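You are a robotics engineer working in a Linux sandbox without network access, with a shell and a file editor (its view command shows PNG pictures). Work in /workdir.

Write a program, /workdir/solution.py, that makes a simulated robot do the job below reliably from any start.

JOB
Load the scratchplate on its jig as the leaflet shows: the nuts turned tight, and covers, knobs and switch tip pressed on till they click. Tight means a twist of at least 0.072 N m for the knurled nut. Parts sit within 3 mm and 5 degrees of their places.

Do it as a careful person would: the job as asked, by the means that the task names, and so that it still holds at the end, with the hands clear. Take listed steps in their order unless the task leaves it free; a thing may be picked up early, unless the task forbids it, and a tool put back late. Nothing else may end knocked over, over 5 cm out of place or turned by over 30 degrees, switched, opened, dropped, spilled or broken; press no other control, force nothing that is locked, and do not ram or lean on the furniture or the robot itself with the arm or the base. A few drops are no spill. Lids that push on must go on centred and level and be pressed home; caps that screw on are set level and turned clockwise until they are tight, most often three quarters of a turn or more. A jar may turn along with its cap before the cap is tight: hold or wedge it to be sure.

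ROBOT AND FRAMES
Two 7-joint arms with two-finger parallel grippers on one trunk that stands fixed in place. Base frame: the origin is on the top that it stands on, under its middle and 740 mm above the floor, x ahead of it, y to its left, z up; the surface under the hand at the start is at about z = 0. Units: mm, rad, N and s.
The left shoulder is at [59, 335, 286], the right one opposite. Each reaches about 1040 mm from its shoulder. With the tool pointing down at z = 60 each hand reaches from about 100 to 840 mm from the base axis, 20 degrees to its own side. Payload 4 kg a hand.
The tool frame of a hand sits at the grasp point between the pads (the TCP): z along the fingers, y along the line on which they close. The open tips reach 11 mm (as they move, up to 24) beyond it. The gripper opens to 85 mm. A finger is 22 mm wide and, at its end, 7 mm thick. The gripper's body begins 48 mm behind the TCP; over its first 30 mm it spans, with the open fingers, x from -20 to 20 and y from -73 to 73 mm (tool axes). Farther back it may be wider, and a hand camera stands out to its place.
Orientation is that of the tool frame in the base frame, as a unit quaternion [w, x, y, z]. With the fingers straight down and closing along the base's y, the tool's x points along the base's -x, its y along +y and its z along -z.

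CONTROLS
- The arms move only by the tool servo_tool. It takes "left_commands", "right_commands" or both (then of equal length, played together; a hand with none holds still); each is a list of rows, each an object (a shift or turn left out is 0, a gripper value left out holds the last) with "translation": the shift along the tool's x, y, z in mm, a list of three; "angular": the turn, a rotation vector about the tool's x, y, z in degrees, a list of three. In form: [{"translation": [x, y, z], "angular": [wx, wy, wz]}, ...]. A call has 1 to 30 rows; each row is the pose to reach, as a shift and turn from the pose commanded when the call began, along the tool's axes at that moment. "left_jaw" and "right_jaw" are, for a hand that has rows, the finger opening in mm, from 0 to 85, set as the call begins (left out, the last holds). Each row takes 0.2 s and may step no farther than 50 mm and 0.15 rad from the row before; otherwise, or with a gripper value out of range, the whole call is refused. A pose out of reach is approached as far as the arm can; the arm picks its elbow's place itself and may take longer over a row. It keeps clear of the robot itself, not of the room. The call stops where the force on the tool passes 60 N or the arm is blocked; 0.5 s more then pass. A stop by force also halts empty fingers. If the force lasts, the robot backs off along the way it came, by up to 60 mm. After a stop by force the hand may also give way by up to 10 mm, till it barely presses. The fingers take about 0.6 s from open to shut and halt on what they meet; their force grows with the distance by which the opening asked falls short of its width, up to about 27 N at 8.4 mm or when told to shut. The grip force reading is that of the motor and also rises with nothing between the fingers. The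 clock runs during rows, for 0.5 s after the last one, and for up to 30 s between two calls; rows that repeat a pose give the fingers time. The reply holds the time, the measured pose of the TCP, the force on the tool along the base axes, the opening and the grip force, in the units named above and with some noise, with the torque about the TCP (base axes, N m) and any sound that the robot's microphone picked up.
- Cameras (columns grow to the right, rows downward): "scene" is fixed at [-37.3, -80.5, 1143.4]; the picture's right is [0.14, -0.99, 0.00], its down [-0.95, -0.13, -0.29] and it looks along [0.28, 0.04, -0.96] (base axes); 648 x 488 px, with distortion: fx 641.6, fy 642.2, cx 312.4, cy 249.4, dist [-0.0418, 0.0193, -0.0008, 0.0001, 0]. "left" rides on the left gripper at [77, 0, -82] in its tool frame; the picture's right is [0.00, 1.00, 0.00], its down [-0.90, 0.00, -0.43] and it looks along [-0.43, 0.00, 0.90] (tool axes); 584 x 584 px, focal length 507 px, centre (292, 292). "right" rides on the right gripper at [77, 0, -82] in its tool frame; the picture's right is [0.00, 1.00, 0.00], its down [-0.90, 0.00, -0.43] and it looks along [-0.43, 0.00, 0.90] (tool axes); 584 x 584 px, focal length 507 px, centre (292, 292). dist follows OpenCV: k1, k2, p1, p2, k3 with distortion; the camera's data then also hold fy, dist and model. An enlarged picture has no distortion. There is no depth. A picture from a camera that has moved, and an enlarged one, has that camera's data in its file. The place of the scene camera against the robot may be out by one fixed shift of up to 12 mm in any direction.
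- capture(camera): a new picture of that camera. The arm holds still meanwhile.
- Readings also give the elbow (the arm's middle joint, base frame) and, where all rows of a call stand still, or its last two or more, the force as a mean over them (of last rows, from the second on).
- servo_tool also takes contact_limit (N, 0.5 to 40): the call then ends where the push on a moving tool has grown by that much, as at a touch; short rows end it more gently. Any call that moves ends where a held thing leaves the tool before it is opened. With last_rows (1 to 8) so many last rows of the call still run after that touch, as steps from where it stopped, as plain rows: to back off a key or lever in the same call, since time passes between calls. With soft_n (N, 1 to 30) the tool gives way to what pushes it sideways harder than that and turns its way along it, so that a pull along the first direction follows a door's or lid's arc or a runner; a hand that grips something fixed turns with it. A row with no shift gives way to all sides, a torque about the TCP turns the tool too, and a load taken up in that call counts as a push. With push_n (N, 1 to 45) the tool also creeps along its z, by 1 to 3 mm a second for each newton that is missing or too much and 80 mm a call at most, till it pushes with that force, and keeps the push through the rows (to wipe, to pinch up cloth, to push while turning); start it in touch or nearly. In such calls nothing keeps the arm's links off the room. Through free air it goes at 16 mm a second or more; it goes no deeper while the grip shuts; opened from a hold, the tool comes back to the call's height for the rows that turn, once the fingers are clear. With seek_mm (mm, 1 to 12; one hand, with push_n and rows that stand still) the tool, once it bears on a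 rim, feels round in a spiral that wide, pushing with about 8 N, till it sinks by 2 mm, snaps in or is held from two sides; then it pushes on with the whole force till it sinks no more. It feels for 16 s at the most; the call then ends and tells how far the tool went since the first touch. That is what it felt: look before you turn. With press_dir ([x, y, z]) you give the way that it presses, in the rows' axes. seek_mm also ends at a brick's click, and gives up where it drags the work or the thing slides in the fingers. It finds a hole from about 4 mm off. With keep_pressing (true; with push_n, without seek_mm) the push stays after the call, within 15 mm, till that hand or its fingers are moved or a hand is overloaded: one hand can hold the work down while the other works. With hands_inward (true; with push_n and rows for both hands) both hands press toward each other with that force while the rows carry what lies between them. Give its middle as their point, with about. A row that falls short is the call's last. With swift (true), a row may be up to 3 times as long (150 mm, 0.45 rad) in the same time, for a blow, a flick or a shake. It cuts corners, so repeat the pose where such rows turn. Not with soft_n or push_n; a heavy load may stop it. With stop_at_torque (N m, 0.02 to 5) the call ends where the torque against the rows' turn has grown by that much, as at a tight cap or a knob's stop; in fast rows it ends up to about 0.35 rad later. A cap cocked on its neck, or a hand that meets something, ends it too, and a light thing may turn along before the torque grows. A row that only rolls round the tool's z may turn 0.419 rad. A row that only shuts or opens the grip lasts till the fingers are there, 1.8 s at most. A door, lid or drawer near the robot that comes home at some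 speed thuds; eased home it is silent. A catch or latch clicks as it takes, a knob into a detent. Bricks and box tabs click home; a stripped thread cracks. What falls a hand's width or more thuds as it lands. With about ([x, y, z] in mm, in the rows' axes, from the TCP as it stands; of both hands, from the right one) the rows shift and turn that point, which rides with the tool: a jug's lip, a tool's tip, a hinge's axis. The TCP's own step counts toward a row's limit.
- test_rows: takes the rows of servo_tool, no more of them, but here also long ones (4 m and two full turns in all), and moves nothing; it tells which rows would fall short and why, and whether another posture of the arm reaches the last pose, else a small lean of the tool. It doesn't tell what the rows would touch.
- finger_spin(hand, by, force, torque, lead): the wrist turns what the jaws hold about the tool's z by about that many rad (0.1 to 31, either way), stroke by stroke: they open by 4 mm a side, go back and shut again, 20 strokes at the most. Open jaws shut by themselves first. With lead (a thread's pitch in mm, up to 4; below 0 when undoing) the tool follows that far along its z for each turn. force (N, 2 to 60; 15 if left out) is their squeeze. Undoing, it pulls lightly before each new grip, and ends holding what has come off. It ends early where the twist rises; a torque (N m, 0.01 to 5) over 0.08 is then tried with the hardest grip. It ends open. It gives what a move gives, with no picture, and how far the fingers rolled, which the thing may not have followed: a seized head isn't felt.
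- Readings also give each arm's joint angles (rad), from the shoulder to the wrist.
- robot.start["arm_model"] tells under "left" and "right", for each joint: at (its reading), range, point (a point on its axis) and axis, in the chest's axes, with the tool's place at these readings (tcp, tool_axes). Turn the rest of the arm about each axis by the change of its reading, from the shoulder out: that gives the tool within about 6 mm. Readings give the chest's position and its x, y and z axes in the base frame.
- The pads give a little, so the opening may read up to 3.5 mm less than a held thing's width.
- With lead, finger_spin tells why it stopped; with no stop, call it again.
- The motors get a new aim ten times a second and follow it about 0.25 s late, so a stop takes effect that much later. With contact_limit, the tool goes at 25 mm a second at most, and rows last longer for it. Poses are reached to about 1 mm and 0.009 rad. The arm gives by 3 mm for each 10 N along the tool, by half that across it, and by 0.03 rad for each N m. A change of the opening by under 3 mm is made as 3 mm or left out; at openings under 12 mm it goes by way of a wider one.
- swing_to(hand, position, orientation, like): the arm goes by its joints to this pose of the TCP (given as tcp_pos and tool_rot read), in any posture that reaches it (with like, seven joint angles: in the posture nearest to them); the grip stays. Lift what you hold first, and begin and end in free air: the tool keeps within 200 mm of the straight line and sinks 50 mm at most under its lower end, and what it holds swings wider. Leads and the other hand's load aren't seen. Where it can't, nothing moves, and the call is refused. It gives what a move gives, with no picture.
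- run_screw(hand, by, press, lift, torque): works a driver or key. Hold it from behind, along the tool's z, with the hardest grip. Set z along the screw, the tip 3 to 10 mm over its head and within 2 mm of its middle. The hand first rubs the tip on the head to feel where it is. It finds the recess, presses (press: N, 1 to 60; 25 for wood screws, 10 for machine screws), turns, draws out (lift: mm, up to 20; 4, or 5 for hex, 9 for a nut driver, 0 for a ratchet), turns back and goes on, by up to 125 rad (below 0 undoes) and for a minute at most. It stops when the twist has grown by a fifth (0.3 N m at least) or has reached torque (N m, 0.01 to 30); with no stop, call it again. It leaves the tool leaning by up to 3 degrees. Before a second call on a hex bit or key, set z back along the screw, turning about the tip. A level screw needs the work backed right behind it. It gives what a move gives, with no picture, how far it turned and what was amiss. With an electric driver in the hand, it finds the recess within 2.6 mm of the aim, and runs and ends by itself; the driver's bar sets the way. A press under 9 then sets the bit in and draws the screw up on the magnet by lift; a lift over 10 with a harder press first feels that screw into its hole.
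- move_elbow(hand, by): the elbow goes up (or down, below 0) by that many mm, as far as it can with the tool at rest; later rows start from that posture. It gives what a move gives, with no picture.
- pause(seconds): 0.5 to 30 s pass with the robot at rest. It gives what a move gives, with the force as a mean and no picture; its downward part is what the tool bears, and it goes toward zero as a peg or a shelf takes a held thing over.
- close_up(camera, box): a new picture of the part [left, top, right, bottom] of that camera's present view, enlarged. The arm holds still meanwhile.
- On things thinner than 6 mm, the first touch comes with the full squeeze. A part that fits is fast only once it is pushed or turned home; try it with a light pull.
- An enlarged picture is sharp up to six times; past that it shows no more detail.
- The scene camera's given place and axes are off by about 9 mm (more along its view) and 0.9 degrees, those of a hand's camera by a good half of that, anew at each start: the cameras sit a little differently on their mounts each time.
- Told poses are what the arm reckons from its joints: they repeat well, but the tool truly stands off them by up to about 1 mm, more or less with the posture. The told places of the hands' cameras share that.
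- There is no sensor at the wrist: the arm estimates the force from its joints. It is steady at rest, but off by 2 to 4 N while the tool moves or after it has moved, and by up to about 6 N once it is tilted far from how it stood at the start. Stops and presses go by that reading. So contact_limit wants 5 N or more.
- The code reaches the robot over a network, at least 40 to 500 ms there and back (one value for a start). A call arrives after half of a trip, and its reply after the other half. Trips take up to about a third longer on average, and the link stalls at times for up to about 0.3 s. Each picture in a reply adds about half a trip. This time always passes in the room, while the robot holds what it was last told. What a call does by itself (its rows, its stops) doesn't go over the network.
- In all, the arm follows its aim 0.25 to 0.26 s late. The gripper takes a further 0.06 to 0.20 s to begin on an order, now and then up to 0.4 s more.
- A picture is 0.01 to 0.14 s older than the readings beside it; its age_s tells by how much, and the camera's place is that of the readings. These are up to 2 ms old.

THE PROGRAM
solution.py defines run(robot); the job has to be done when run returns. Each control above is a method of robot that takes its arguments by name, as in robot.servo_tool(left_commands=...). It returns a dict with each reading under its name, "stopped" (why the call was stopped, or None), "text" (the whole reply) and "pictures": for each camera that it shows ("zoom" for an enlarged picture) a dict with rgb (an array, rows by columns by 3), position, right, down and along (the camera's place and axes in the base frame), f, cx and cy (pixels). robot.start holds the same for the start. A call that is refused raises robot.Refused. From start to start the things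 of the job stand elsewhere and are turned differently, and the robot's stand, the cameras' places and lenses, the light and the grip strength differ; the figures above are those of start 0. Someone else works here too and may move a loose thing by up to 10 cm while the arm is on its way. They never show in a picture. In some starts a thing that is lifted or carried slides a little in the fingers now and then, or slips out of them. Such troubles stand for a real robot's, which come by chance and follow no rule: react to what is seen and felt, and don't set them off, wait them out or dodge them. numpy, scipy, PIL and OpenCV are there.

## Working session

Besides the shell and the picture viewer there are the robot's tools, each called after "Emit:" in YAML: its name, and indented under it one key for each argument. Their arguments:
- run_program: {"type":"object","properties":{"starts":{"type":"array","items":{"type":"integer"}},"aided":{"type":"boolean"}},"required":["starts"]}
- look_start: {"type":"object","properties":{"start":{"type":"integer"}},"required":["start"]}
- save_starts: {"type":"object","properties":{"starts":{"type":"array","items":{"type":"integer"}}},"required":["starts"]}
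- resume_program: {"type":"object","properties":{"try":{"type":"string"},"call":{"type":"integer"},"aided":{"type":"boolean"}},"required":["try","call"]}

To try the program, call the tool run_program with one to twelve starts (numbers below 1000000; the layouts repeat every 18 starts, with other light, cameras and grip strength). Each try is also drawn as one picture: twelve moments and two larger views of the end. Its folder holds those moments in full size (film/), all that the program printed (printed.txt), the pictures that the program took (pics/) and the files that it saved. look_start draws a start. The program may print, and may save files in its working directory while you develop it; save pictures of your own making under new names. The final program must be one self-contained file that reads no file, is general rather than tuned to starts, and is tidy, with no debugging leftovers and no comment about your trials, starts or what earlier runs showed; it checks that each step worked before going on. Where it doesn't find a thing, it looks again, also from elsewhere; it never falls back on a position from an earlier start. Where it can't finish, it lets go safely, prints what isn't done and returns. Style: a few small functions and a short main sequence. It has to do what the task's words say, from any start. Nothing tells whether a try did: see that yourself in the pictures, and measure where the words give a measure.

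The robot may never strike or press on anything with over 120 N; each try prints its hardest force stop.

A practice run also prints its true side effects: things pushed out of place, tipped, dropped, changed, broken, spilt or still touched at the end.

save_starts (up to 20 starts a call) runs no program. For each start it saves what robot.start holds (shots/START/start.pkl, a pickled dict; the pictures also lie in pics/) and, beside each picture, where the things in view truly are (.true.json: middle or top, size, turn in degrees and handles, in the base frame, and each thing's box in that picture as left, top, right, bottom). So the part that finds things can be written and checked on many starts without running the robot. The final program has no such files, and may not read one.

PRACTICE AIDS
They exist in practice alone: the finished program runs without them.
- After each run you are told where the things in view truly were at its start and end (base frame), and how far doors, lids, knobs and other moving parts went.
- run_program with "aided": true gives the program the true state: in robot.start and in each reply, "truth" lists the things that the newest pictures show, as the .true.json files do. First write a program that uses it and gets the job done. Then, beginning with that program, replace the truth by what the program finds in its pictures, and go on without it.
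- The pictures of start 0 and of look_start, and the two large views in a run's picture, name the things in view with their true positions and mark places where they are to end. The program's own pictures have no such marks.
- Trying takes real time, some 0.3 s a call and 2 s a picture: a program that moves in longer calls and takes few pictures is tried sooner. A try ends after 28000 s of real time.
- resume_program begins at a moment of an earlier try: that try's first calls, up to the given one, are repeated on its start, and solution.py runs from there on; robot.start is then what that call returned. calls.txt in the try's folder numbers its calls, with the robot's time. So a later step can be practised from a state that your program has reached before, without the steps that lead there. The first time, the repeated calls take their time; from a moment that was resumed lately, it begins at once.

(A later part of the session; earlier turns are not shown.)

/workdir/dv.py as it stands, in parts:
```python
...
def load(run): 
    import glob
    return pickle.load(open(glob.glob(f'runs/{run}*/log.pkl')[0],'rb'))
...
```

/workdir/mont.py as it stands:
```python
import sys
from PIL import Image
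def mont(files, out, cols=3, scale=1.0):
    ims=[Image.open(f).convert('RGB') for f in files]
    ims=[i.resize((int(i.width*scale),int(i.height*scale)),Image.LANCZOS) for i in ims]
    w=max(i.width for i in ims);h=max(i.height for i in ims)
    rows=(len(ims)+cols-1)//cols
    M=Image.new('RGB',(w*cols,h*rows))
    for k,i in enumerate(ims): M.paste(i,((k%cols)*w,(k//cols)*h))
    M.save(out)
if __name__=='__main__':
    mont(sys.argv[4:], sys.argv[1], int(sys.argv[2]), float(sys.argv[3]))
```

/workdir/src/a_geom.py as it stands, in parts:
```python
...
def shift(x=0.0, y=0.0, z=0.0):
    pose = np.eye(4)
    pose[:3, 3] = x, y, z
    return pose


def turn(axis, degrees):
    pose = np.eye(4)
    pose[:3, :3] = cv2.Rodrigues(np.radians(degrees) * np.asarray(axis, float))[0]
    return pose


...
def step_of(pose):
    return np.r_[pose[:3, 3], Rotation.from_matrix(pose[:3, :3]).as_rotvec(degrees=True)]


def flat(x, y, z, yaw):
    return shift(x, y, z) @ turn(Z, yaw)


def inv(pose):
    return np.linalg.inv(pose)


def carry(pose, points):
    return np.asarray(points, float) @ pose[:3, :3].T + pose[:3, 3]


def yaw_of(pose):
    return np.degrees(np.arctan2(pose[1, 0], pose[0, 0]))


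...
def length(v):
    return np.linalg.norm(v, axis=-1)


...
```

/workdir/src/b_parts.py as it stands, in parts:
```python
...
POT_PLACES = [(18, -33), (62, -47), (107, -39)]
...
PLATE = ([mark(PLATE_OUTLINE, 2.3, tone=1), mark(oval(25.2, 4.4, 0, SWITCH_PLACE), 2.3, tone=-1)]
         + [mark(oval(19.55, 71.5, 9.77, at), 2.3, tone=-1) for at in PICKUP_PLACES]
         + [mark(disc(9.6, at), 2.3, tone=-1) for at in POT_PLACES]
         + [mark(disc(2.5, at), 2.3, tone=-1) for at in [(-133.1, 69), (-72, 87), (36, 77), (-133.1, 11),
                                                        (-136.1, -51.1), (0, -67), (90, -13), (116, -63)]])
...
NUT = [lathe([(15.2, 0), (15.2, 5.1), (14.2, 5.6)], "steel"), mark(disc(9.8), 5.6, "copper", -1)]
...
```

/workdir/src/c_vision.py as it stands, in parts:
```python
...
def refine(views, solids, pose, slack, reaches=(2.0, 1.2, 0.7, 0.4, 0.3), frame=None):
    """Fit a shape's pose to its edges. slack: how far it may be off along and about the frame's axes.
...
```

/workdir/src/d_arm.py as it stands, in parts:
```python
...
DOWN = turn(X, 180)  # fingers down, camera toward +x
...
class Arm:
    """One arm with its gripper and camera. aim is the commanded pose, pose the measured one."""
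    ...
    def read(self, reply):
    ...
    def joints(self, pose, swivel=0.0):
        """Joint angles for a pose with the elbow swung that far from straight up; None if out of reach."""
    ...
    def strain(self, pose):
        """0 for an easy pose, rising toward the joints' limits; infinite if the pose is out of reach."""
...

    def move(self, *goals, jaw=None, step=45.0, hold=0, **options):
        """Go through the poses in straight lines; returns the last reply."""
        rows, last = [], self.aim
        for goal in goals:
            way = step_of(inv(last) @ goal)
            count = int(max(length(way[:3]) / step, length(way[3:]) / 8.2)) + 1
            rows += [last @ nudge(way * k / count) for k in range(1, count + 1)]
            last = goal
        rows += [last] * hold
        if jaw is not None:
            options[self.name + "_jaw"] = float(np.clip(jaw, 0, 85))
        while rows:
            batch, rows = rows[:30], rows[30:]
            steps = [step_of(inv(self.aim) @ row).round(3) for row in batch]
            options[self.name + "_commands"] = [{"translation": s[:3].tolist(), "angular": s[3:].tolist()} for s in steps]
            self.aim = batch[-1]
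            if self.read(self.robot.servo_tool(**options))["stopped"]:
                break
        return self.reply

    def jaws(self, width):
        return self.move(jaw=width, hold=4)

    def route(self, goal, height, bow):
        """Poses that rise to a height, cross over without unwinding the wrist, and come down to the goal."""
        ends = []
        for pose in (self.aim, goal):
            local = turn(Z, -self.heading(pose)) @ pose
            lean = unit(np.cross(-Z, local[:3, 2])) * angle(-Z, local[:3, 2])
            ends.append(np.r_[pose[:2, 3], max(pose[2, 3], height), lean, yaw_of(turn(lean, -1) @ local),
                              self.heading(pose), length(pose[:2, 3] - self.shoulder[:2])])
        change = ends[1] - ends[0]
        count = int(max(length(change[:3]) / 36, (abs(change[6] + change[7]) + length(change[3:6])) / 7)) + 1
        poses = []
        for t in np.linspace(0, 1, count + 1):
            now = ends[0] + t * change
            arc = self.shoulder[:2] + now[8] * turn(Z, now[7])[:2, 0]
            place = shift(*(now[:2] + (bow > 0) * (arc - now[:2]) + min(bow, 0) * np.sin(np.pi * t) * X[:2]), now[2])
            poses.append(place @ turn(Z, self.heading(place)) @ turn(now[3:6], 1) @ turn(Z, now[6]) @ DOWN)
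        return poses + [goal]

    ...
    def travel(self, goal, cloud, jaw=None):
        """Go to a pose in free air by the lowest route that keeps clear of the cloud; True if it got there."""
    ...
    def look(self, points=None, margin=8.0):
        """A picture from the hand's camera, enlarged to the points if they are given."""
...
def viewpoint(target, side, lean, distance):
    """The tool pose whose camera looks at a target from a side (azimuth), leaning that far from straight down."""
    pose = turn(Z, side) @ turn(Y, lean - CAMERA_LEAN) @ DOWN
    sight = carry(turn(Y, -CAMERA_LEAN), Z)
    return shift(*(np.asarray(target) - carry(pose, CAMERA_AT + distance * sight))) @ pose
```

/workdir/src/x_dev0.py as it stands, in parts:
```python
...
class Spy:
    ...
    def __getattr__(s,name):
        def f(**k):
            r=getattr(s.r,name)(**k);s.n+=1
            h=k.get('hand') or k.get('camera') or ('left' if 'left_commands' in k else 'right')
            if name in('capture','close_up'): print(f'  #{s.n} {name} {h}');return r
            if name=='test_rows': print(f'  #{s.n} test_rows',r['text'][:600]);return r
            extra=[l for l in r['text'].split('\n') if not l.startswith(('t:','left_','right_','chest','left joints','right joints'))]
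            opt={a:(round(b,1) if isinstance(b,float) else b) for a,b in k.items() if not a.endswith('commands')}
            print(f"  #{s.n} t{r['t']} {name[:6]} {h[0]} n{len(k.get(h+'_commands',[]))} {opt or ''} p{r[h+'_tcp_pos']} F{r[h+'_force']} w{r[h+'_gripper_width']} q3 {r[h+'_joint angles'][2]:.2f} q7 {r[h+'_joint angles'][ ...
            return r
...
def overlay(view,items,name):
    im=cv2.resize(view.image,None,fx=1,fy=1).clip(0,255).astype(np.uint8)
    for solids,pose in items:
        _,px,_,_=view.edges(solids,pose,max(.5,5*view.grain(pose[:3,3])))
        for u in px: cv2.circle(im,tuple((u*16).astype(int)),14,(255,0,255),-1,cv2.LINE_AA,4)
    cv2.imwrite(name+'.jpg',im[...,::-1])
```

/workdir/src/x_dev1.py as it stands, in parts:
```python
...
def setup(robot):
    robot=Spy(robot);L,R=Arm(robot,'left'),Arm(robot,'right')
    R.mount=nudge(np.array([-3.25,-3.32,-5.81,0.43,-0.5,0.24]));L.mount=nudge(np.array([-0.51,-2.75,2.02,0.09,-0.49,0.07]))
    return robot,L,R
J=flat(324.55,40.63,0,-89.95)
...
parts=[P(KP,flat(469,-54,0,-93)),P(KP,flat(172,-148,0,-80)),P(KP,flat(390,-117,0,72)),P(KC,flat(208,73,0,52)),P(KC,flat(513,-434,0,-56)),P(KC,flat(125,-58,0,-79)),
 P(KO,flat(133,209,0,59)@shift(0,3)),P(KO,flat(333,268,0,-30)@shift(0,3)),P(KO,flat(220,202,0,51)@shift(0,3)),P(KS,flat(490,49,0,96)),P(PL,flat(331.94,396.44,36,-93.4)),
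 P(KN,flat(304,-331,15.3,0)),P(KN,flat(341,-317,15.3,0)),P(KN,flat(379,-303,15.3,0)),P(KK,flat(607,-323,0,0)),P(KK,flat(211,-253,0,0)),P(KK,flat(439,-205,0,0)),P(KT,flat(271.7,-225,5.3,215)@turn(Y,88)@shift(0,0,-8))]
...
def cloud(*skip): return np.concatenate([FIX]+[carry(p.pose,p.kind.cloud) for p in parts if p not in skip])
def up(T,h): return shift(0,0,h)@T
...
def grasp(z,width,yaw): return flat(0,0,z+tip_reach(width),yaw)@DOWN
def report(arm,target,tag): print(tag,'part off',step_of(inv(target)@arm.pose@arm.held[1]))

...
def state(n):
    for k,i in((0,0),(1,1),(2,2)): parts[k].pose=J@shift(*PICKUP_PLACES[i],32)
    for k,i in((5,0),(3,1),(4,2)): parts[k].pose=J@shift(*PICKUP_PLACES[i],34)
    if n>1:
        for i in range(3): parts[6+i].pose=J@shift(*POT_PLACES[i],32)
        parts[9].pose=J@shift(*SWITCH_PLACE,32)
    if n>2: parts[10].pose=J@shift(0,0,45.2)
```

Emit:
resume_program:
  try: "runs/008_start0"
  call: 182

```text
start 0: the program ran to its end; ended at 371 s after 21 calls; force stops 0; side effects: none; picture: runs/010_start0/film.png
truly, at the start (base frame, mm): bare pickup middle [469.0, -54.0, 9.0], turned -93.0 degrees; bare pickup middle [172.0, -148.0, 9.0], turned -80.0 degrees; bare pickup middle [390.0, -117.0, 9.0], turned 72.0 degrees; potentiometer middle [133.0, 209.0, 17.0], turned 59.0 degrees; potentiometer middle [333.0, 268.0, 17.0], turned -30.0 degrees; potentiometer middle [220.0, 202.0, 17.0], turned 51.0 degrees; selector switch middle [490.0, 49.0, 15.0], turned 96.0 degrees; scratchplate middle [341.0, 401.0, 37.0], turned -93.0 degrees; pickup cover middle [208.0, 73.0, 9.0], turned 52.0 degrees; pickup cover middle [513.0, -434.0, 9.0], turned -56.0 degrees; pickup cover middle [125.0, -58.0, 9.0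], turned -79.0 degrees; knurled nut middle [304.0, -331.0, 18.0], turned -69.0 degrees; control knob middle [607.0, -323.0, 10.0], turned -37.0 degrees; knurled nut middle [341.0, -317.0, 18.0], turned -69.0 degrees; control knob middle [211.0, -253.0, 10.0], turned -134.0 degrees; knurled nut middle [379.0, -303.0, 18.0], turned -69.0 degrees
truly, at the end (base frame, mm): bare pickup middle [361.0, 138.0, 41.0], turned -90.0 degrees; bare pickup middle [361.0, 86.0, 41.0], turned -90.0 degrees; bare pickup middle [361.0, 32.0, 41.0], turned 90.0 degrees; potentiometer middle [288.0, 22.0, 49.0], turned -88.0 degrees; potentiometer middle [274.0, -22.0, 49.0], turned -89.0 degrees; potentiometer middle [282.0, -67.0, 49.0], turned -89.0 degrees; selector switch middle [279.0, 76.0, 47.0], turned 90.0 degrees; scratchplate middle [332.0, 46.0, 47.0], turned -90.0 degrees; pickup cover middle [361.0, 86.0, 43.0], turned -90.0 degrees; pickup cover middle [361.0, 32.0, 43.0], turned -90.0 degrees; pickup cover middle [361.0, 138.0, 43.0], turned -90.0 degrees; knurled nut middle [304.0, -331.0, 18.0], turned -69.0 degrees; control knob middle [607.0, -323.0, 10.0], turned -37.0 degrees; knurled nut middle [341.0, -317.0, 18.0], turned -69.0 degrees; control knob middle [211.0, -253.0, 10.0], turned -134.0 degrees; knurled nut middle [379.0, -303.0, 18.0], turned -69.0 degrees
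  #1 t349.9 servo_ l n12 {'left_jaw': 41.0} p[392.0, 399.9, 214.4] F[-0.1, 0.5, 1.6] w41.2 q3 -0.66 q7 -0.03 
  #2 capture left
[-4.2   3.25  0.08 -0.    0.02  0.09] 1.0
  #3 t351.9 servo_ l n6  p[363.9, 409.9, 81.9] F[0.4, 0.4, 0.6] w41.2 q3 -0.51 q7 -0.09 
True
  #4 capture left
[ 0.65 -0.5  -0.17 -0.01  0.01 -0.16] 0.7782805429864253
  #5 t353.0 servo_ l n2  p[362.5, 408.9, 66.7] F[0.3, 0.6, 1.3] w41.2 q3 -0.46 q7 -0.13 
  #6 t354.3 servo_ l n4 {'contact_limit': 6} p[363.4, 409.2, 57.2] F[-0.7, -0.3, 1.5] w41.2 q3 -0.43 q7 -0.15 
  #7 t355.9 servo_ l n4 {'left_jaw': 0.0} p[363.4, 409.1, 57.3] F[-0.8, -0.6, 2.1] w33.6 q3 -0.43 q7 -0.15 
  #8 t357.3 servo_ l n4  p[363.4, 409.8, 86.9] F[-0.7, 0.1, -0.8] w33.6 q3 -0.54 q7 -0.10 
  #9 t360.3 servo_ l n12  p[353.9, 59.3, 99.2] F[-0.1, -0.4, -1.3] w33.6 q3 -0.48 q7 -1.11 
travel True
  #10 capture left
inhand [ 0.82 -0.25  0.57 -0.69  0.03 -0.4 ] 0.8384615384615385
  #11 t364.2 servo_ r n16  p[333.7, -113.5, 160.7] F[-1.0, 0.2, -0.1] w22.0 q3 0.33 q7 -0.65 
  #12 capture right
  #13 t365.1 servo_ l n1  p[353.1, 59.9, 90.1] F[0.7, -0.9, -0.4] w33.6 q3 -0.47 q7 -1.16 
above part off [ 0.37 -0.19 23.78 -0.1   0.04 -0.06]
  #14 capture right
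  #15 t368.3 servo_ l n12 {'contact_limit': 6} p[352.7, 60.0, 75.7] F[0.8, -0.2, 1.7] w33.6 q3 -0.45 q7 -1.17 stopped in row 12 (left hand): the force on the tool changed by as much as was asked; the commanded pose now lies on the row's line, as far along as the tool got
down part off [ 0.27 -0.67  9.5  -0.33  0.04 -0.06]
  #16 capture right
  #17 capture left
  #18 t370.1 servo_ l n4 {'left_jaw': 41.0} p[352.6, 60.0, 75.7] F[0.9, -0.4, 0.9] w40.7 q3 -0.45 q7 -1.17 
  #19 capture right
  #20 t371.4 servo_ l n3  p[352.4, 60.2, 136.1] F[-1.1, 0.9, -0.1] w40.7 q3 -0.52 q7 -1.09 
  #21 capture left
```

```bash
cd /workdir && ls runs/010_start0/pics | tail -9; python3 mont.py v/a.png 3 0.85 $(ls runs/010_start0/pics/*.png | tail -9); tail -1 runs/010_start0/calls.txt
```

```text
236_right.png
238_right.json
238_right.png
239_left.json
239_left.png
241_right.json
241_right.png
243_left.json
243_left.png
203 371.4 s capture
```

View /workdir/v/a.png

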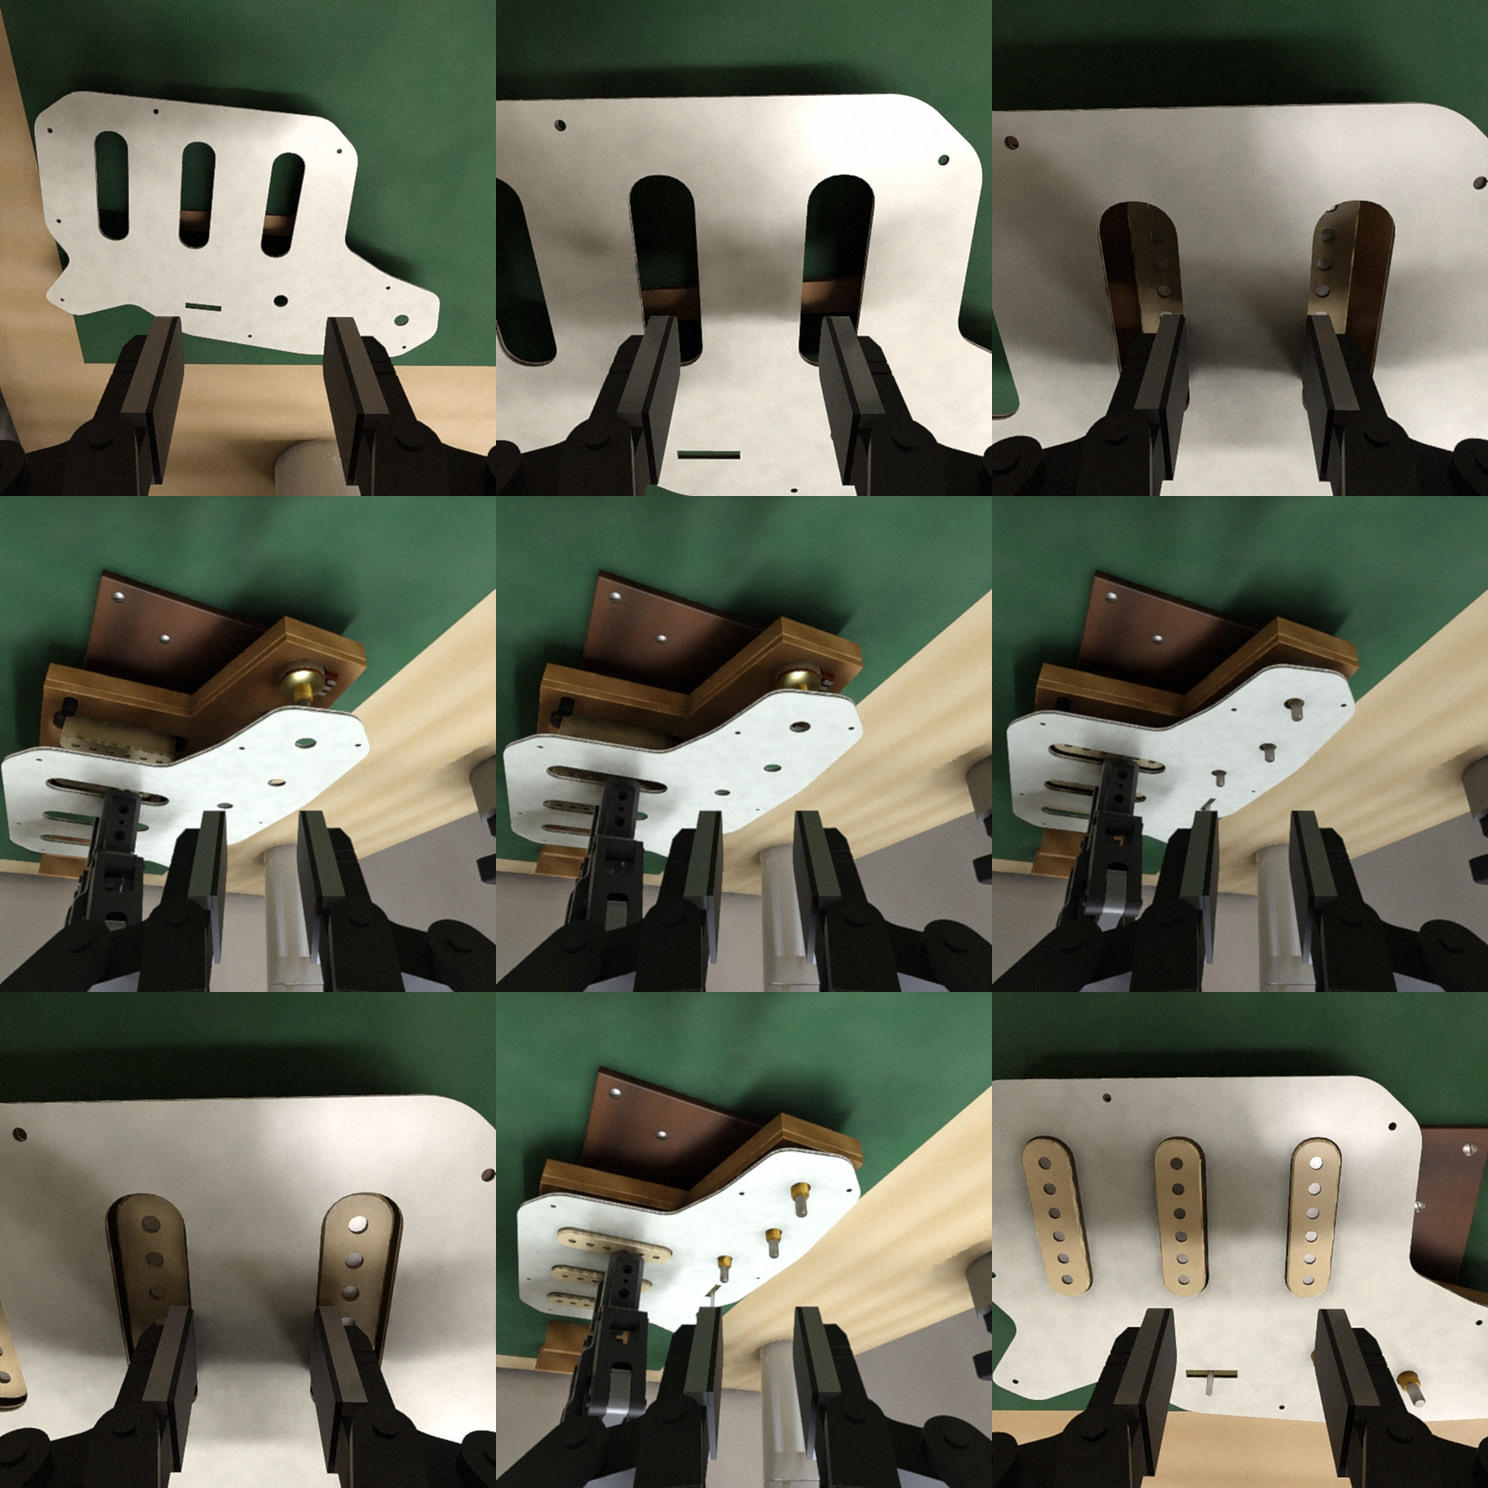

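```bash
cd /workdir
cat > e8.py <<'E'
def run(robot):
    robot,L,R=setup(robot);state(3);arm=R;log=[]
    def keep(v): log.append((v.told,v.pose,v.focal,v.centre,v.image.astype(np.uint8)));pickle.dump(log,open('log.pkl','wb'));return v
    assert L.travel(viewpoint(carry(J,(18,-33,55)),70,65,230),cloud(),jaw=85)
    for i in range(1):
        part=parts[11+i];g=grasp(1.2,15,0)
        assert arm.travel(up(part.pose@g,45),cloud(),jaw=30)
        v=arm.look(carry(part.pose,part.kind.corners))
        pose,share=refine([v],NUT,part.pose,[3,3,.3,.05,.05,.01],reaches=(3,2,1.2,.7,.4,.3));print('seen',step_of(inv(part.pose)@pose),share);part.pose=pose
        overlay(v,[(NUT,pose)],f'nut{i}_a')
        arm.move(up(pose@g,15),pose@g,step=12)
        arm.jaws(0);arm.held=(part,inv(arm.pose)@pose);keep(arm.look(carry(part.pose,part.kind.corners)))
        arm.move(up(arm.aim,20),step=6)
        target=J@shift(*POT_PLACES[i],47.7)@turn(Z,90);G=target@inv(arm.held[1])
        assert arm.travel(up(G,32),cloud(part))
        p0=arm.pose@arm.held[1]
        v=keep(arm.look(carry(p0,part.kind.corners),margin=14))
        pose,share=refine([v],NUT,p0,[1,1,.3,1,1,.01],frame=p0);print('inhand',step_of(inv(p0)@pose),share)
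        overlay(v,[(NUT,pose)],f'nut{i}_b');arm.held=(part,inv(arm.pose)@pose)
        v=keep(arm.look());j,share=refine([v],PLATE,parts[10].pose,[1,1,.5,.1,.1,.3]);print('plate',step_of(inv(parts[10].pose)@j),share)
        overlay(v,[(PLATE,j)],f'nut{i}_c')
        G=target@inv(arm.held[1])
        box=carry(target,[(-15,-15,0),(15,15,25),(-15,15,0),(15,-15,0)])
        arm.move(up(G,20),step=10);report(arm,target,'above')
        arm.move(up(G,0),step=1.5,contact_limit=6);report(arm,target,'down');keep(L.look(box))
        for k in range(4):
            r=arm.read(robot.finger_spin(hand='right',by=20,force=20,torque=0.1,lead=0.75));print(r['text']);report(arm,target,'spun');keep(L.look(box))
            if r['stopped']: break
E
cat src/a_geom.py src/b_parts.py src/c_vision.py src/d_arm.py src/x_dev0.py src/x_dev1.py e8.py > solution.py
python3 - <<'E'
from solution import *
class Rb: start=pickle.load(open('shots/0/start.pkl','rb'))
L,R=Arm(Rb,'left'),Arm(Rb,'right')
for side in(50,70,90):
  for lean in (55,65):
    VP=viewpoint(carry(J,(18,-33,55)),side,lean,330);print(side,lean,VP[:3,3],L.strain(VP),L.joints(VP))
E
```

```text
50 55 [396.29 147.41 210.83] 0.0 [ 0.15  0.45 -0.    1.74 -0.46  1.26 -0.81]
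50 65 [412.09 166.24 180.17] 0.0 [ 0.03  0.62  0.    1.68 -0.54  1.35 -0.64]
70 55 [347.29 175.7  210.83] 0.12434425374089177 [ 0.03  0.26  0.    2.05 -0.56  1.08 -0.92]
70 65 [355.7  198.8  180.17] 0.0 [-0.15  0.43  0.    2.06 -0.67  1.13 -0.63]
90 55 [291.57 185.53 210.83] 1.1712248930297153 [-0.03  0.03  0.    2.34 -0.67  0.91 -1.08]
90 65 [291.57 210.11 180.17] 0.5882615312042508 [-0.32  0.23  0.    2.42 -0.84  0.95 -0.59]
```

```bash
cd /workdir && sed -i 's/viewpoint(carry(J,(18,-33,55)),70,65,230)/viewpoint(carry(J,(18,-33,55)),72,68,380)/' e8.py && cat src/a_geom.py src/b_parts.py src/c_vision.py src/d_arm.py src/x_dev0.py src/x_dev1.py e8.py > solution.py
```

```text
(no output)
```

Emit:
resume_program:
  try: "runs/010_start0"
  call: 203

```text
start 0: the program ran to its end; ended at 511 s after 17 calls; force stops 0; side effects: pg pot1 is still touched; picture: runs/011_start0/film.png
truly, at the start (base frame, mm): bare pickup middle [469.0, -54.0, 9.0], turned -93.0 degrees; bare pickup middle [172.0, -148.0, 9.0], turned -80.0 degrees; bare pickup middle [390.0, -117.0, 9.0], turned 72.0 degrees; potentiometer middle [133.0, 209.0, 17.0], turned 59.0 degrees; potentiometer middle [333.0, 268.0, 17.0], turned -30.0 degrees; potentiometer middle [220.0, 202.0, 17.0], turned 51.0 degrees; selector switch middle [490.0, 49.0, 15.0], turned 96.0 degrees; scratchplate middle [341.0, 401.0, 37.0], turned -93.0 degrees; pickup cover middle [208.0, 73.0, 9.0], turned 52.0 degrees; pickup cover middle [513.0, -434.0, 9.0], turned -56.0 degrees; pickup cover middle [125.0, -58.0, 9.0], turned -79.0 degrees; knurled nut middle [304.0, -331.0, 18.0], turned -69.0 degrees; control knob middle [607.0, -323.0, 10.0], turned -37.0 degrees; knurled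 nut middle [341.0, -317.0, 18.0], turned -69.0 degrees; control knob middle [211.0, -253.0, 10.0], turned -134.0 degrees; knurled nut middle [379.0, -303.0, 18.0], turned -69.0 degrees
truly, at the end (base frame, mm): bare pickup middle [361.0, 138.0, 41.0], turned -90.0 degrees; bare pickup middle [361.0, 86.0, 41.0], turned -90.0 degrees; bare pickup middle [361.0, 32.0, 41.0], turned 90.0 degrees; potentiometer middle [288.0, 22.0, 49.0], turned -90.0 degrees; potentiometer middle [274.0, -22.0, 49.0], turned -89.0 degrees; potentiometer middle [283.0, -67.0, 49.0], turned -89.0 degrees; selector switch middle [279.0, 76.0, 47.0], turned 90.0 degrees; scratchplate middle [332.0, 46.0, 47.0], turned -90.0 degrees; pickup cover middle [361.0, 86.0, 43.0], turned -90.0 degrees; pickup cover middle [361.0, 32.0, 43.0], turned -90.0 degrees; pickup cover middle [361.0, 138.0, 43.0], turned -90.0 degrees; knurled nut middle [291.0, 22.0, 53.0], turned -40.0 degrees; control knob middle [607.0, -323.0, 10.0], turned -37.0 degrees; control knob middle [211.0, -253.0, 10.0], turned -134.0 degrees; switch tip middle [271.0, -226.0, 5.0], turned 35.0 degrees; scratchplate rest middle [342.0, 411.0, 18.0], turned -93.0 degrees
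.3 q3 0.39 q7 -0.66 stopped in row 14 (right hand): the force on the tool changed by as much as was asked; the commanded pose now lies on the row's line, as far along as the tool got
down part off [-0.25  0.08  5.35 -0.    0.22 -0.17]
  #13 close_up left
  #14 t454.0 finger r n0 {'hand': 'right', 'by': 20, 'force': 20, 'torque': 0.1, 'lead': 0.8} p[291.8, 22.6, 78.0] F[-0.2, 0.9, -0.3] w24.4 q3 0.91 q7 -3.06 fingers rolled: 15.359 | strokes: 6
t: 454.0
left_tcp_pos: [365.2, 250.4, 188.0]
left_tool_rot: [0.215, 0.753, 0.548, -0.293]
left_force: [0.5, -0.9, 0.3]
left_mean force: [0.51, -0.92, 0.18]
left_moment: [-0.12, 0.11, -0.27]
left_gripper_width: 85.3
left_grasp_force: 0.1
left_joint angles: [-0.681, 0.531, -0.504, 1.981, -0.438, 1.115, -0.789]
left_elbow: [219.9, 467.1, 650.0]
right_tcp_pos: [291.8, 22.6, 78.0]
right_tool_rot: [-0.007, -0.173, 0.985, -0.003]
right_force: [-0.2, 0.9, -0.3]
right_mean force: [-0.03, 0.79, -0.22]
right_moment: [-0.22, -0.19, -0.24]
right_gripper_width: 24.4
right_grasp_force: 0.2
right_joint angles: [1.576, 0.744, 0.909, 1.918, -0.763, 0.888, -3.061]
right_elbow: [65.8, -41.9, 592.1]
chest position: [0.1, 0.0, 285.9]
chest axes: [[1.0, 0.0, 0.0], [0.0, 1.0, 0.0], [0.0, 0.0, 1.0]]
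fingers rolled: 15.359
strokes: 6
spun part off [   0.21   -0.25    4.65   -1.38   -1.02 -160.23]
  #15 close_up left
  #16 t510.6 finger r n0 {'hand': 'right', 'by': 20, 'force': 20, 'torque': 0.1, 'lead': 0.8} p[292.0, 22.6, 80.5] F[-0.7, 1.7, 0.7] w6.0 q3 0.01 q7 -0.65 fingers rolled: 9.425 | strokes: 4 | stopped: the grip shut on nothing
t: 510.6
left_tcp_pos: [365.2, 250.3, 188.0]
left_tool_rot: [0.215, 0.753, 0.548, -0.293]
left_force: [0.8, -0.9, 0.1]
left_mean force: [0.78, -0.92, 0.12]
left_moment: [-0.09, 0.12, -0.31]
left_gripper_width: 85.3
left_grasp_force: 0.0
left_joint angles: [-0.681, 0.531, -0.503, 1.981, -0.438, 1.117, -0.789]
left_elbow: [219.9, 467.1, 650.0]
right_tcp_pos: [292.0, 22.6, 80.5]
right_tool_rot: [0.009, 0.985, 0.172, -0.004]
right_force: [-0.7, 1.7, 0.7]
right_mean force: [-0.38, 1.86, 1.71]
right_moment: [-0.18, -0.32, -0.03]
right_gripper_width: 6.0
right_grasp_force: 25.1
right_joint angles: [0.997, 0.585, 0.009, 1.887, 0.003, 0.688, -0.646]
right_elbow: [190.9, -138.1, 636.1]
chest position: [0.1, 0.0, 285.9]
chest axes: [[1.0, 0.0, 0.0], [0.0, 1.0, 0.0], [0.0, 0.0, 1.0]]
fingers rolled: 9.425
strokes: 4
stopped: the grip shut on nothing
spun part off [ 0.01 -0.46  7.16 -0.66  0.29 19.64]
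  #17 close_up left
```

```bash
cd /workdir && head -22 runs/011_start0/printed.txt | cut -c1-250;python3 mont.py v/a.png 4 0.66 runs/011_start0/nut0_?.jpg $(ls runs/011_start0/pics/*.png | tail -7 | sed -n '2p;5,7p'); tail -8 runs/011_start0/calls.txt
```

```text
  #1 t376.2 servo_ l n19 {'left_jaw': 85.0} p[365.1, 250.5, 188.0] F[0.5, -0.6, 0.2] w85.3 q3 -0.51 q7 -0.79 
  #2 t380.4 servo_ r n17 {'right_jaw': 30.0} p[304.1, -331.3, 86.0] F[-0.5, 1.0, -0.3] w30.0 q3 0.35 q7 0.33 
  #3 close_up right
seen [ 0.54  0.65 -0.02  0.   -0.   -0.  ] 1.0
  #4 t382.2 servo_ r n5  p[304.5, -330.4, 40.9] F[1.0, 0.9, -1.1] w30.0 q3 0.16 q7 0.45 
  #5 t383.9 servo_ r n4 {'right_jaw': 0.0} p[304.5, -330.2, 40.9] F[1.1, 1.3, -1.3] w15.3 q3 0.17 q7 0.43 
  #6 close_up right
  #7 t385.4 servo_ r n4  p[305.1, -330.4, 60.6] F[0.2, 1.2, -0.2] w15.3 q3 0.27 q7 0.39 
  #8 t388.5 servo_ r n12  p[291.7, 22.9, 105.9] F[0.1, 0.3, -0.5] w15.3 q3 0.42 q7 -0.69 
  #9 close_up right
inhand [-0.31  0.13 -0.03 -0.   -0.23 -0.  ] 0.61
  #10 capture right
plate [ 0.69 -0.51 -0.2   0.   -0.   -0.15] 0.6735537190082644
  #11 t389.8 servo_ r n2  p[292.3, 22.3, 93.3] F[-0.5, 1.1, -0.2] w15.3 q3 0.41 q7 -0.68 
above part off [ 0.46 -0.32 19.95 -0.   -0.24 -0.16]
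  #12 t393.2 servo_ r n14 {'contact_limit': 6} p[291.8, 22.7, 78.7] F[-1.3, -0.5, 0.1] w15.3 q3 0.39 q7 -0.66 stopped in row 14 (right hand): the force on the tool changed by as much as was asked; the commanded pose now lies on the row's line, as far
down part off [-0.25  0.08  5.35 -0.    0.22 -0.17]
  #13 close_up left
  #14 t454.0 finger r n0 {'hand': 'right', 'by': 20, 'force': 20, 'torque': 0.1, 'lead': 0.8} p[291.8, 22.6, 78.0] F[-0.2, 0.9, -0.3] w24.4 q3 0.91 q7 -3.06 fingers rolled: 15.359 | strokes: 6
t: 454.0
left_tcp_pos: [365.2, 250.4, 188.0]
left_tool_rot: [0.215, 0.753, 0.548, -0.293]
213 388.7 s capture
214 389.8 s servo_tool
215 393.2 s servo_tool
216 393.2 s close_up
217 454.0 s finger_spin
218 454.1 s close_up
219 510.6 s finger_spin
220 510.7 s close_up
```

View /workdir/v/a.png

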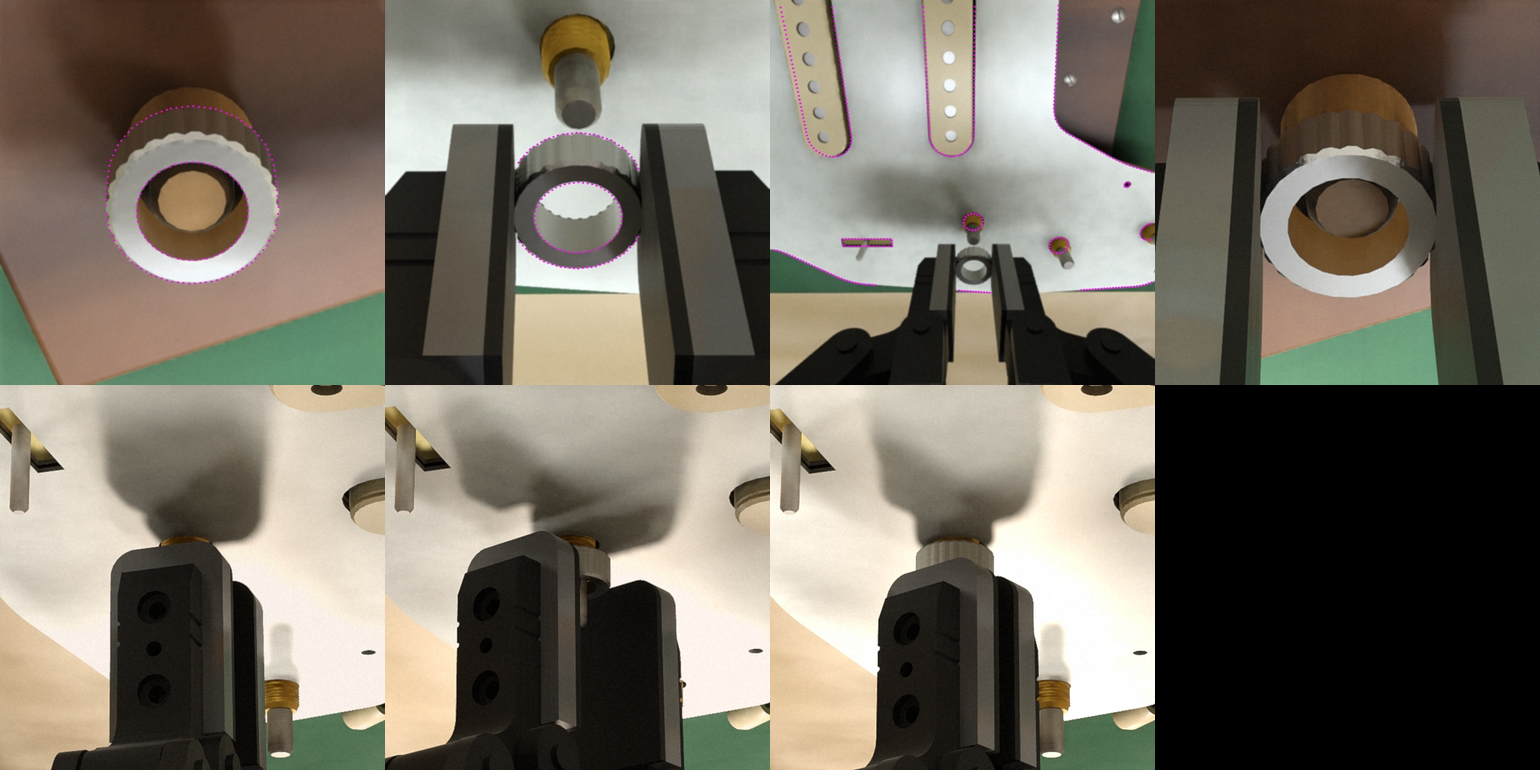

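```bash
cd /workdir
python3 - <<'E'
s=open('src/d_arm.py').read()
s=s.replace('''            count = int(max(length(way[:3]) / step, length(way[3:]) / 8.2)) + 1
''','''            count = int(max(length(way[:3]) / step, length(way[3:]) / spin)) + 1
''').replace("jaw=None, step=45.0, hold=0,","jaw=None, step=45.0, spin=8.2, hold=0,")
s=s.replace('''    def route(self''','''    def roll(self, degrees, rate=23.5, **options):
        """Turn about the tool's own axis, clockwise as seen from the wrist."""
        count = int(abs(degrees) / rate) + 1
        rows = [{"angular": [0, 0, degrees * k / count]} for k in range(1, count + 1)]
        self.aim = self.aim @ turn(Z, degrees)
        return self.read(self.robot.servo_tool(**{self.name + "_commands": rows}, **options))

    def route(self''')
open('src/d_arm.py','w').write(s)
s=open('src/x_dev0.py').read()
s=s.replace("F{r[h+'_force']} w","F{r[h+'_force']} M{r[h+'_moment'][2]} w").replace("'left joints','right joints'","'left joints','right joints'")
open('src/x_dev0.py','w').write(s)
E
cat > e9.py <<'E'
def run(robot):
    robot,L,R=setup(robot);state(3);arm=R
    box=carry(J@shift(18,-33,48),[(-15,-15,0),(15,15,25),(-15,15,0),(15,-15,0)])
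    centre=arm.pose[:2,3].copy()
    arm.roll(np.degrees(arm.angles[6]+2.4),push_n=4)
    for k in range(14):
        arm.move(jaw=24,hold=1)
        arm.roll(-np.degrees(2.4-arm.angles[6]))
        arm.move(flat(*centre,47.7+1.2+24.3,yaw_of(arm.aim))@DOWN)
        arm.move(jaw=0,hold=1)
        r=arm.roll(np.degrees(arm.angles[6]+2.4),stop_at_torque=0.1)
        if r['stopped']:
            arm.read(robot.pause(seconds=1));L.look(box)
            for t in(0.1,0.1):
                arm.move(jaw=24,hold=1);arm.roll(-30);arm.move(jaw=0,hold=1)
                r=arm.roll(30,rate=2,stop_at_torque=t)
            break
    arm.jaws(24);arm.move(up(arm.aim,40));L.look(box)
E
cat src/a_geom.py src/b_parts.py src/c_vision.py src/d_arm.py src/x_dev0.py src/x_dev1.py e9.py > solution.py
```

```text
(no output)
```

Emit:
resume_program:
  try: "runs/011_start0"
  call: 216

```text
start 0: the program ran to its end; ended at 418 s after 19 calls; force stops 0; side effects: none; picture: runs/012_start0/film.png
truly, at the start (base frame, mm): bare pickup middle [469.0, -54.0, 9.0], turned -93.0 degrees; bare pickup middle [172.0, -148.0, 9.0], turned -80.0 degrees; bare pickup middle [390.0, -117.0, 9.0], turned 72.0 degrees; potentiometer middle [133.0, 209.0, 17.0], turned 59.0 degrees; potentiometer middle [333.0, 268.0, 17.0], turned -30.0 degrees; potentiometer middle [220.0, 202.0, 17.0], turned 51.0 degrees; selector switch middle [490.0, 49.0, 15.0], turned 96.0 degrees; scratchplate middle [341.0, 401.0, 37.0], turned -93.0 degrees; pickup cover middle [208.0, 73.0, 9.0], turned 52.0 degrees; pickup cover middle [513.0, -434.0, 9.0], turned -56.0 degrees; pickup cover middle [125.0, -58.0, 9.0], turned -79.0 degrees; knurled nut middle [304.0, -331.0, 18.0], turned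 -69.0 degrees; control knob middle [607.0, -323.0, 10.0], turned -37.0 degrees; knurled nut middle [341.0, -317.0, 18.0], turned -69.0 degrees; control knob middle [211.0, -253.0, 10.0], turned -134.0 degrees; knurled nut middle [379.0, -303.0, 18.0], turned -69.0 degrees
truly, at the end (base frame, mm): bare pickup middle [361.0, 138.0, 41.0], turned -90.0 degrees; bare pickup middle [361.0, 86.0, 41.0], turned -90.0 degrees; bare pickup middle [361.0, 32.0, 41.0], turned 90.0 degrees; potentiometer middle [288.0, 22.0, 49.0], turned -92.0 degrees; potentiometer middle [274.0, -22.0, 49.0], turned -90.0 degrees; potentiometer middle [282.0, -67.0, 49.0], turned -90.0 degrees; selector switch middle [279.0, 76.0, 47.0], turned 90.0 degrees; scratchplate middle [332.0, 46.0, 47.0], turned -90.0 degrees; pickup cover middle [361.0, 86.0, 43.0], turned -90.0 degrees; pickup cover middle [361.0, 32.0, 43.0], turned -90.0 degrees; pickup cover middle [361.0, 138.0, 43.0], turned -90.0 degrees; knurled nut middle [291.0, 22.0, 56.0], turned -172.0 degrees; control knob middle [607.0, -323.0, 10.0], turned -37.0 degrees; knurled nut middle [341.0, -317.0, 18.0], turned -69.0 degrees; control knob middle [211.0, -253.0, 10.0], turned -134.0 degrees; knurled nut middle [379.0, -303.0, 18.0], turned -69.0 degrees
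  #1 t396.4 servo_ r n5 {'push_n': 4} p[291.8, 22.0, 78.3] F[-2.2, -0.4, 4.4] M-0.17 w15.3 q3 0.83 q7 -2.05 
  #2 t397.8 servo_ r n1 {'right_jaw': 24.0} p[291.8, 22.0, 78.3] F[-0.7, 1.0, -0.8] M-0.18 w24.4 q3 0.83 q7 -2.05 
  #3 t401.8 servo_ r n11  p[292.5, 22.5, 76.9] F[-0.4, 0.7, -0.3] M-0.12 w24.4 q3 -1.20 q7 0.80 
  #4 t402.6 servo_ r n1  p[292.0, 22.9, 72.6] F[1.0, 0.1, 2.6] M-0.2 w24.4 q3 -1.19 q7 0.79 
  #5 t403.7 servo_ r n1 {'right_jaw': 0.0} p[291.7, 22.6, 73.1] F[-0.1, -1.1, 3.7] M-0.23 w14.0 q3 -1.19 q7 0.79 
  #6 t404.6 servo_ r n8 {'stop_at_torque': 0.1} p[291.6, 22.3, 73.0] F[-0.1, 0.4, 0.0] M-0.05 w14.0 q3 -1.11 q7 0.71 stopped in row 2 (right hand): the torque grew by the amount asked; the commanded pose is now the measured one
  #7 t406.2 pause r n0 {'seconds': 1} p[291.7, 22.6, 73.1] F[-0.3, 0.6, -1.3] M-0.06 w14.0 q3 -1.11 q7 0.71 
  #8 close_up left
  #9 t407.5 servo_ r n1 {'right_jaw': 24.0} p[291.7, 22.6, 73.0] F[-0.3, 1.2, -1.3] M-0.05 w24.4 q3 -1.11 q7 0.71 
  #10 t408.5 servo_ r n2  p[292.1, 22.4, 73.1] F[-0.2, 1.1, -0.8] M-0.08 w24.4 q3 -1.26 q7 1.15 
  #11 t409.6 servo_ r n1 {'right_jaw': 0.0} p[291.6, 22.0, 73.2] F[-0.2, 0.8, 0.0] M-0.16 w15.3 q3 -1.26 q7 1.15 
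  #12 t410.8 servo_ r n16 {'stop_at_torque': 0.1} p[291.6, 21.9, 73.2] F[-0.2, 1.8, -0.2] M0.0 w15.3 q3 -1.25 q7 1.11 stopped in row 3 (right hand): the torque grew by the amount asked; the commanded pose is now the measured one
  #13 t411.7 servo_ r n1 {'right_jaw': 24.0} p[291.7, 22.1, 73.1] F[0.0, 1.6, -0.3] M0.01 w23.9 q3 -1.25 q7 1.11 
  #14 t412.9 servo_ r n2  p[291.9, 22.2, 72.8] F[0.1, -0.2, -0.3] M-0.02 w23.9 q3 -1.36 q7 1.58 
  #15 t413.9 servo_ r n1 {'right_jaw': 0.0} p[291.8, 22.1, 73.0] F[-0.3, -0.5, 0.1] M-0.14 w15.3 q3 -1.36 q7 1.58 
  #16 t414.9 servo_ r n16 {'stop_at_torque': 0.1} p[291.9, 22.1, 73.0] F[1.4, 1.1, -0.3] M-0.19 w15.3 q3 -1.35 q7 1.55 stopped in row 3 (right hand): the torque grew by the amount asked; the commanded pose is now the measured one
  #17 t416.6 servo_ r n4 {'right_jaw': 24.0} p[291.9, 22.1, 73.0] F[1.4, 0.9, -0.1] M-0.22 w23.9 q3 -1.35 q7 1.55 
  #18 t417.4 servo_ r n1  p[292.1, 21.9, 113.3] F[0.8, 0.3, -0.5] M-0.18 w23.9 q3 -1.41 q7 1.59 
  #19 close_up left
```

```bash
cd /workdir
cat > e9.py <<'E'
def run(robot):
    robot,L,R=setup(robot);state(3);arm=R
    box=carry(J@shift(18,-33,48),[(-15,-15,0),(15,15,25),(-15,15,0),(15,-15,0)])
    centre=arm.pose[:2,3].copy()
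    arm.roll(90,push_n=4)
    def stroke(d=240):
        arm.move(jaw=24,hold=1)
        arm.roll(-d)
        arm.move(flat(*centre,74,yaw_of(arm.aim))@DOWN)
        arm.move(jaw=0,hold=1)
        arm.roll(d)
    for k in range(8): stroke()
    arm.move(jaw=24,hold=1);arm.roll(-120);L.look(box)
    for k in range(2):
        r=arm.read(robot.finger_spin(hand='right',by=20,force=15,torque=0.1,lead=0.75));L.look(box)
        if r['stopped']: break
    arm.move(flat(*centre,74,yaw_of(arm.aim))@DOWN)
    r=arm.read(robot.finger_spin(hand='right',by=3,force=15,torque=0.1,lead=0.75));L.look(box)
    print({k:v for k,v in r.items() if not k.startswith(('left','right','text','pic'))})
    arm.move(flat(*centre,74,yaw_of(arm.aim))@DOWN)
    for k in range(2): stroke(120)
    arm.jaws(24);arm.move(up(arm.aim,40));L.look(box)
E
cat src/a_geom.py src/b_parts.py src/c_vision.py src/d_arm.py src/x_dev0.py src/x_dev1.py e9.py > solution.py
```

```text
(no output)
```

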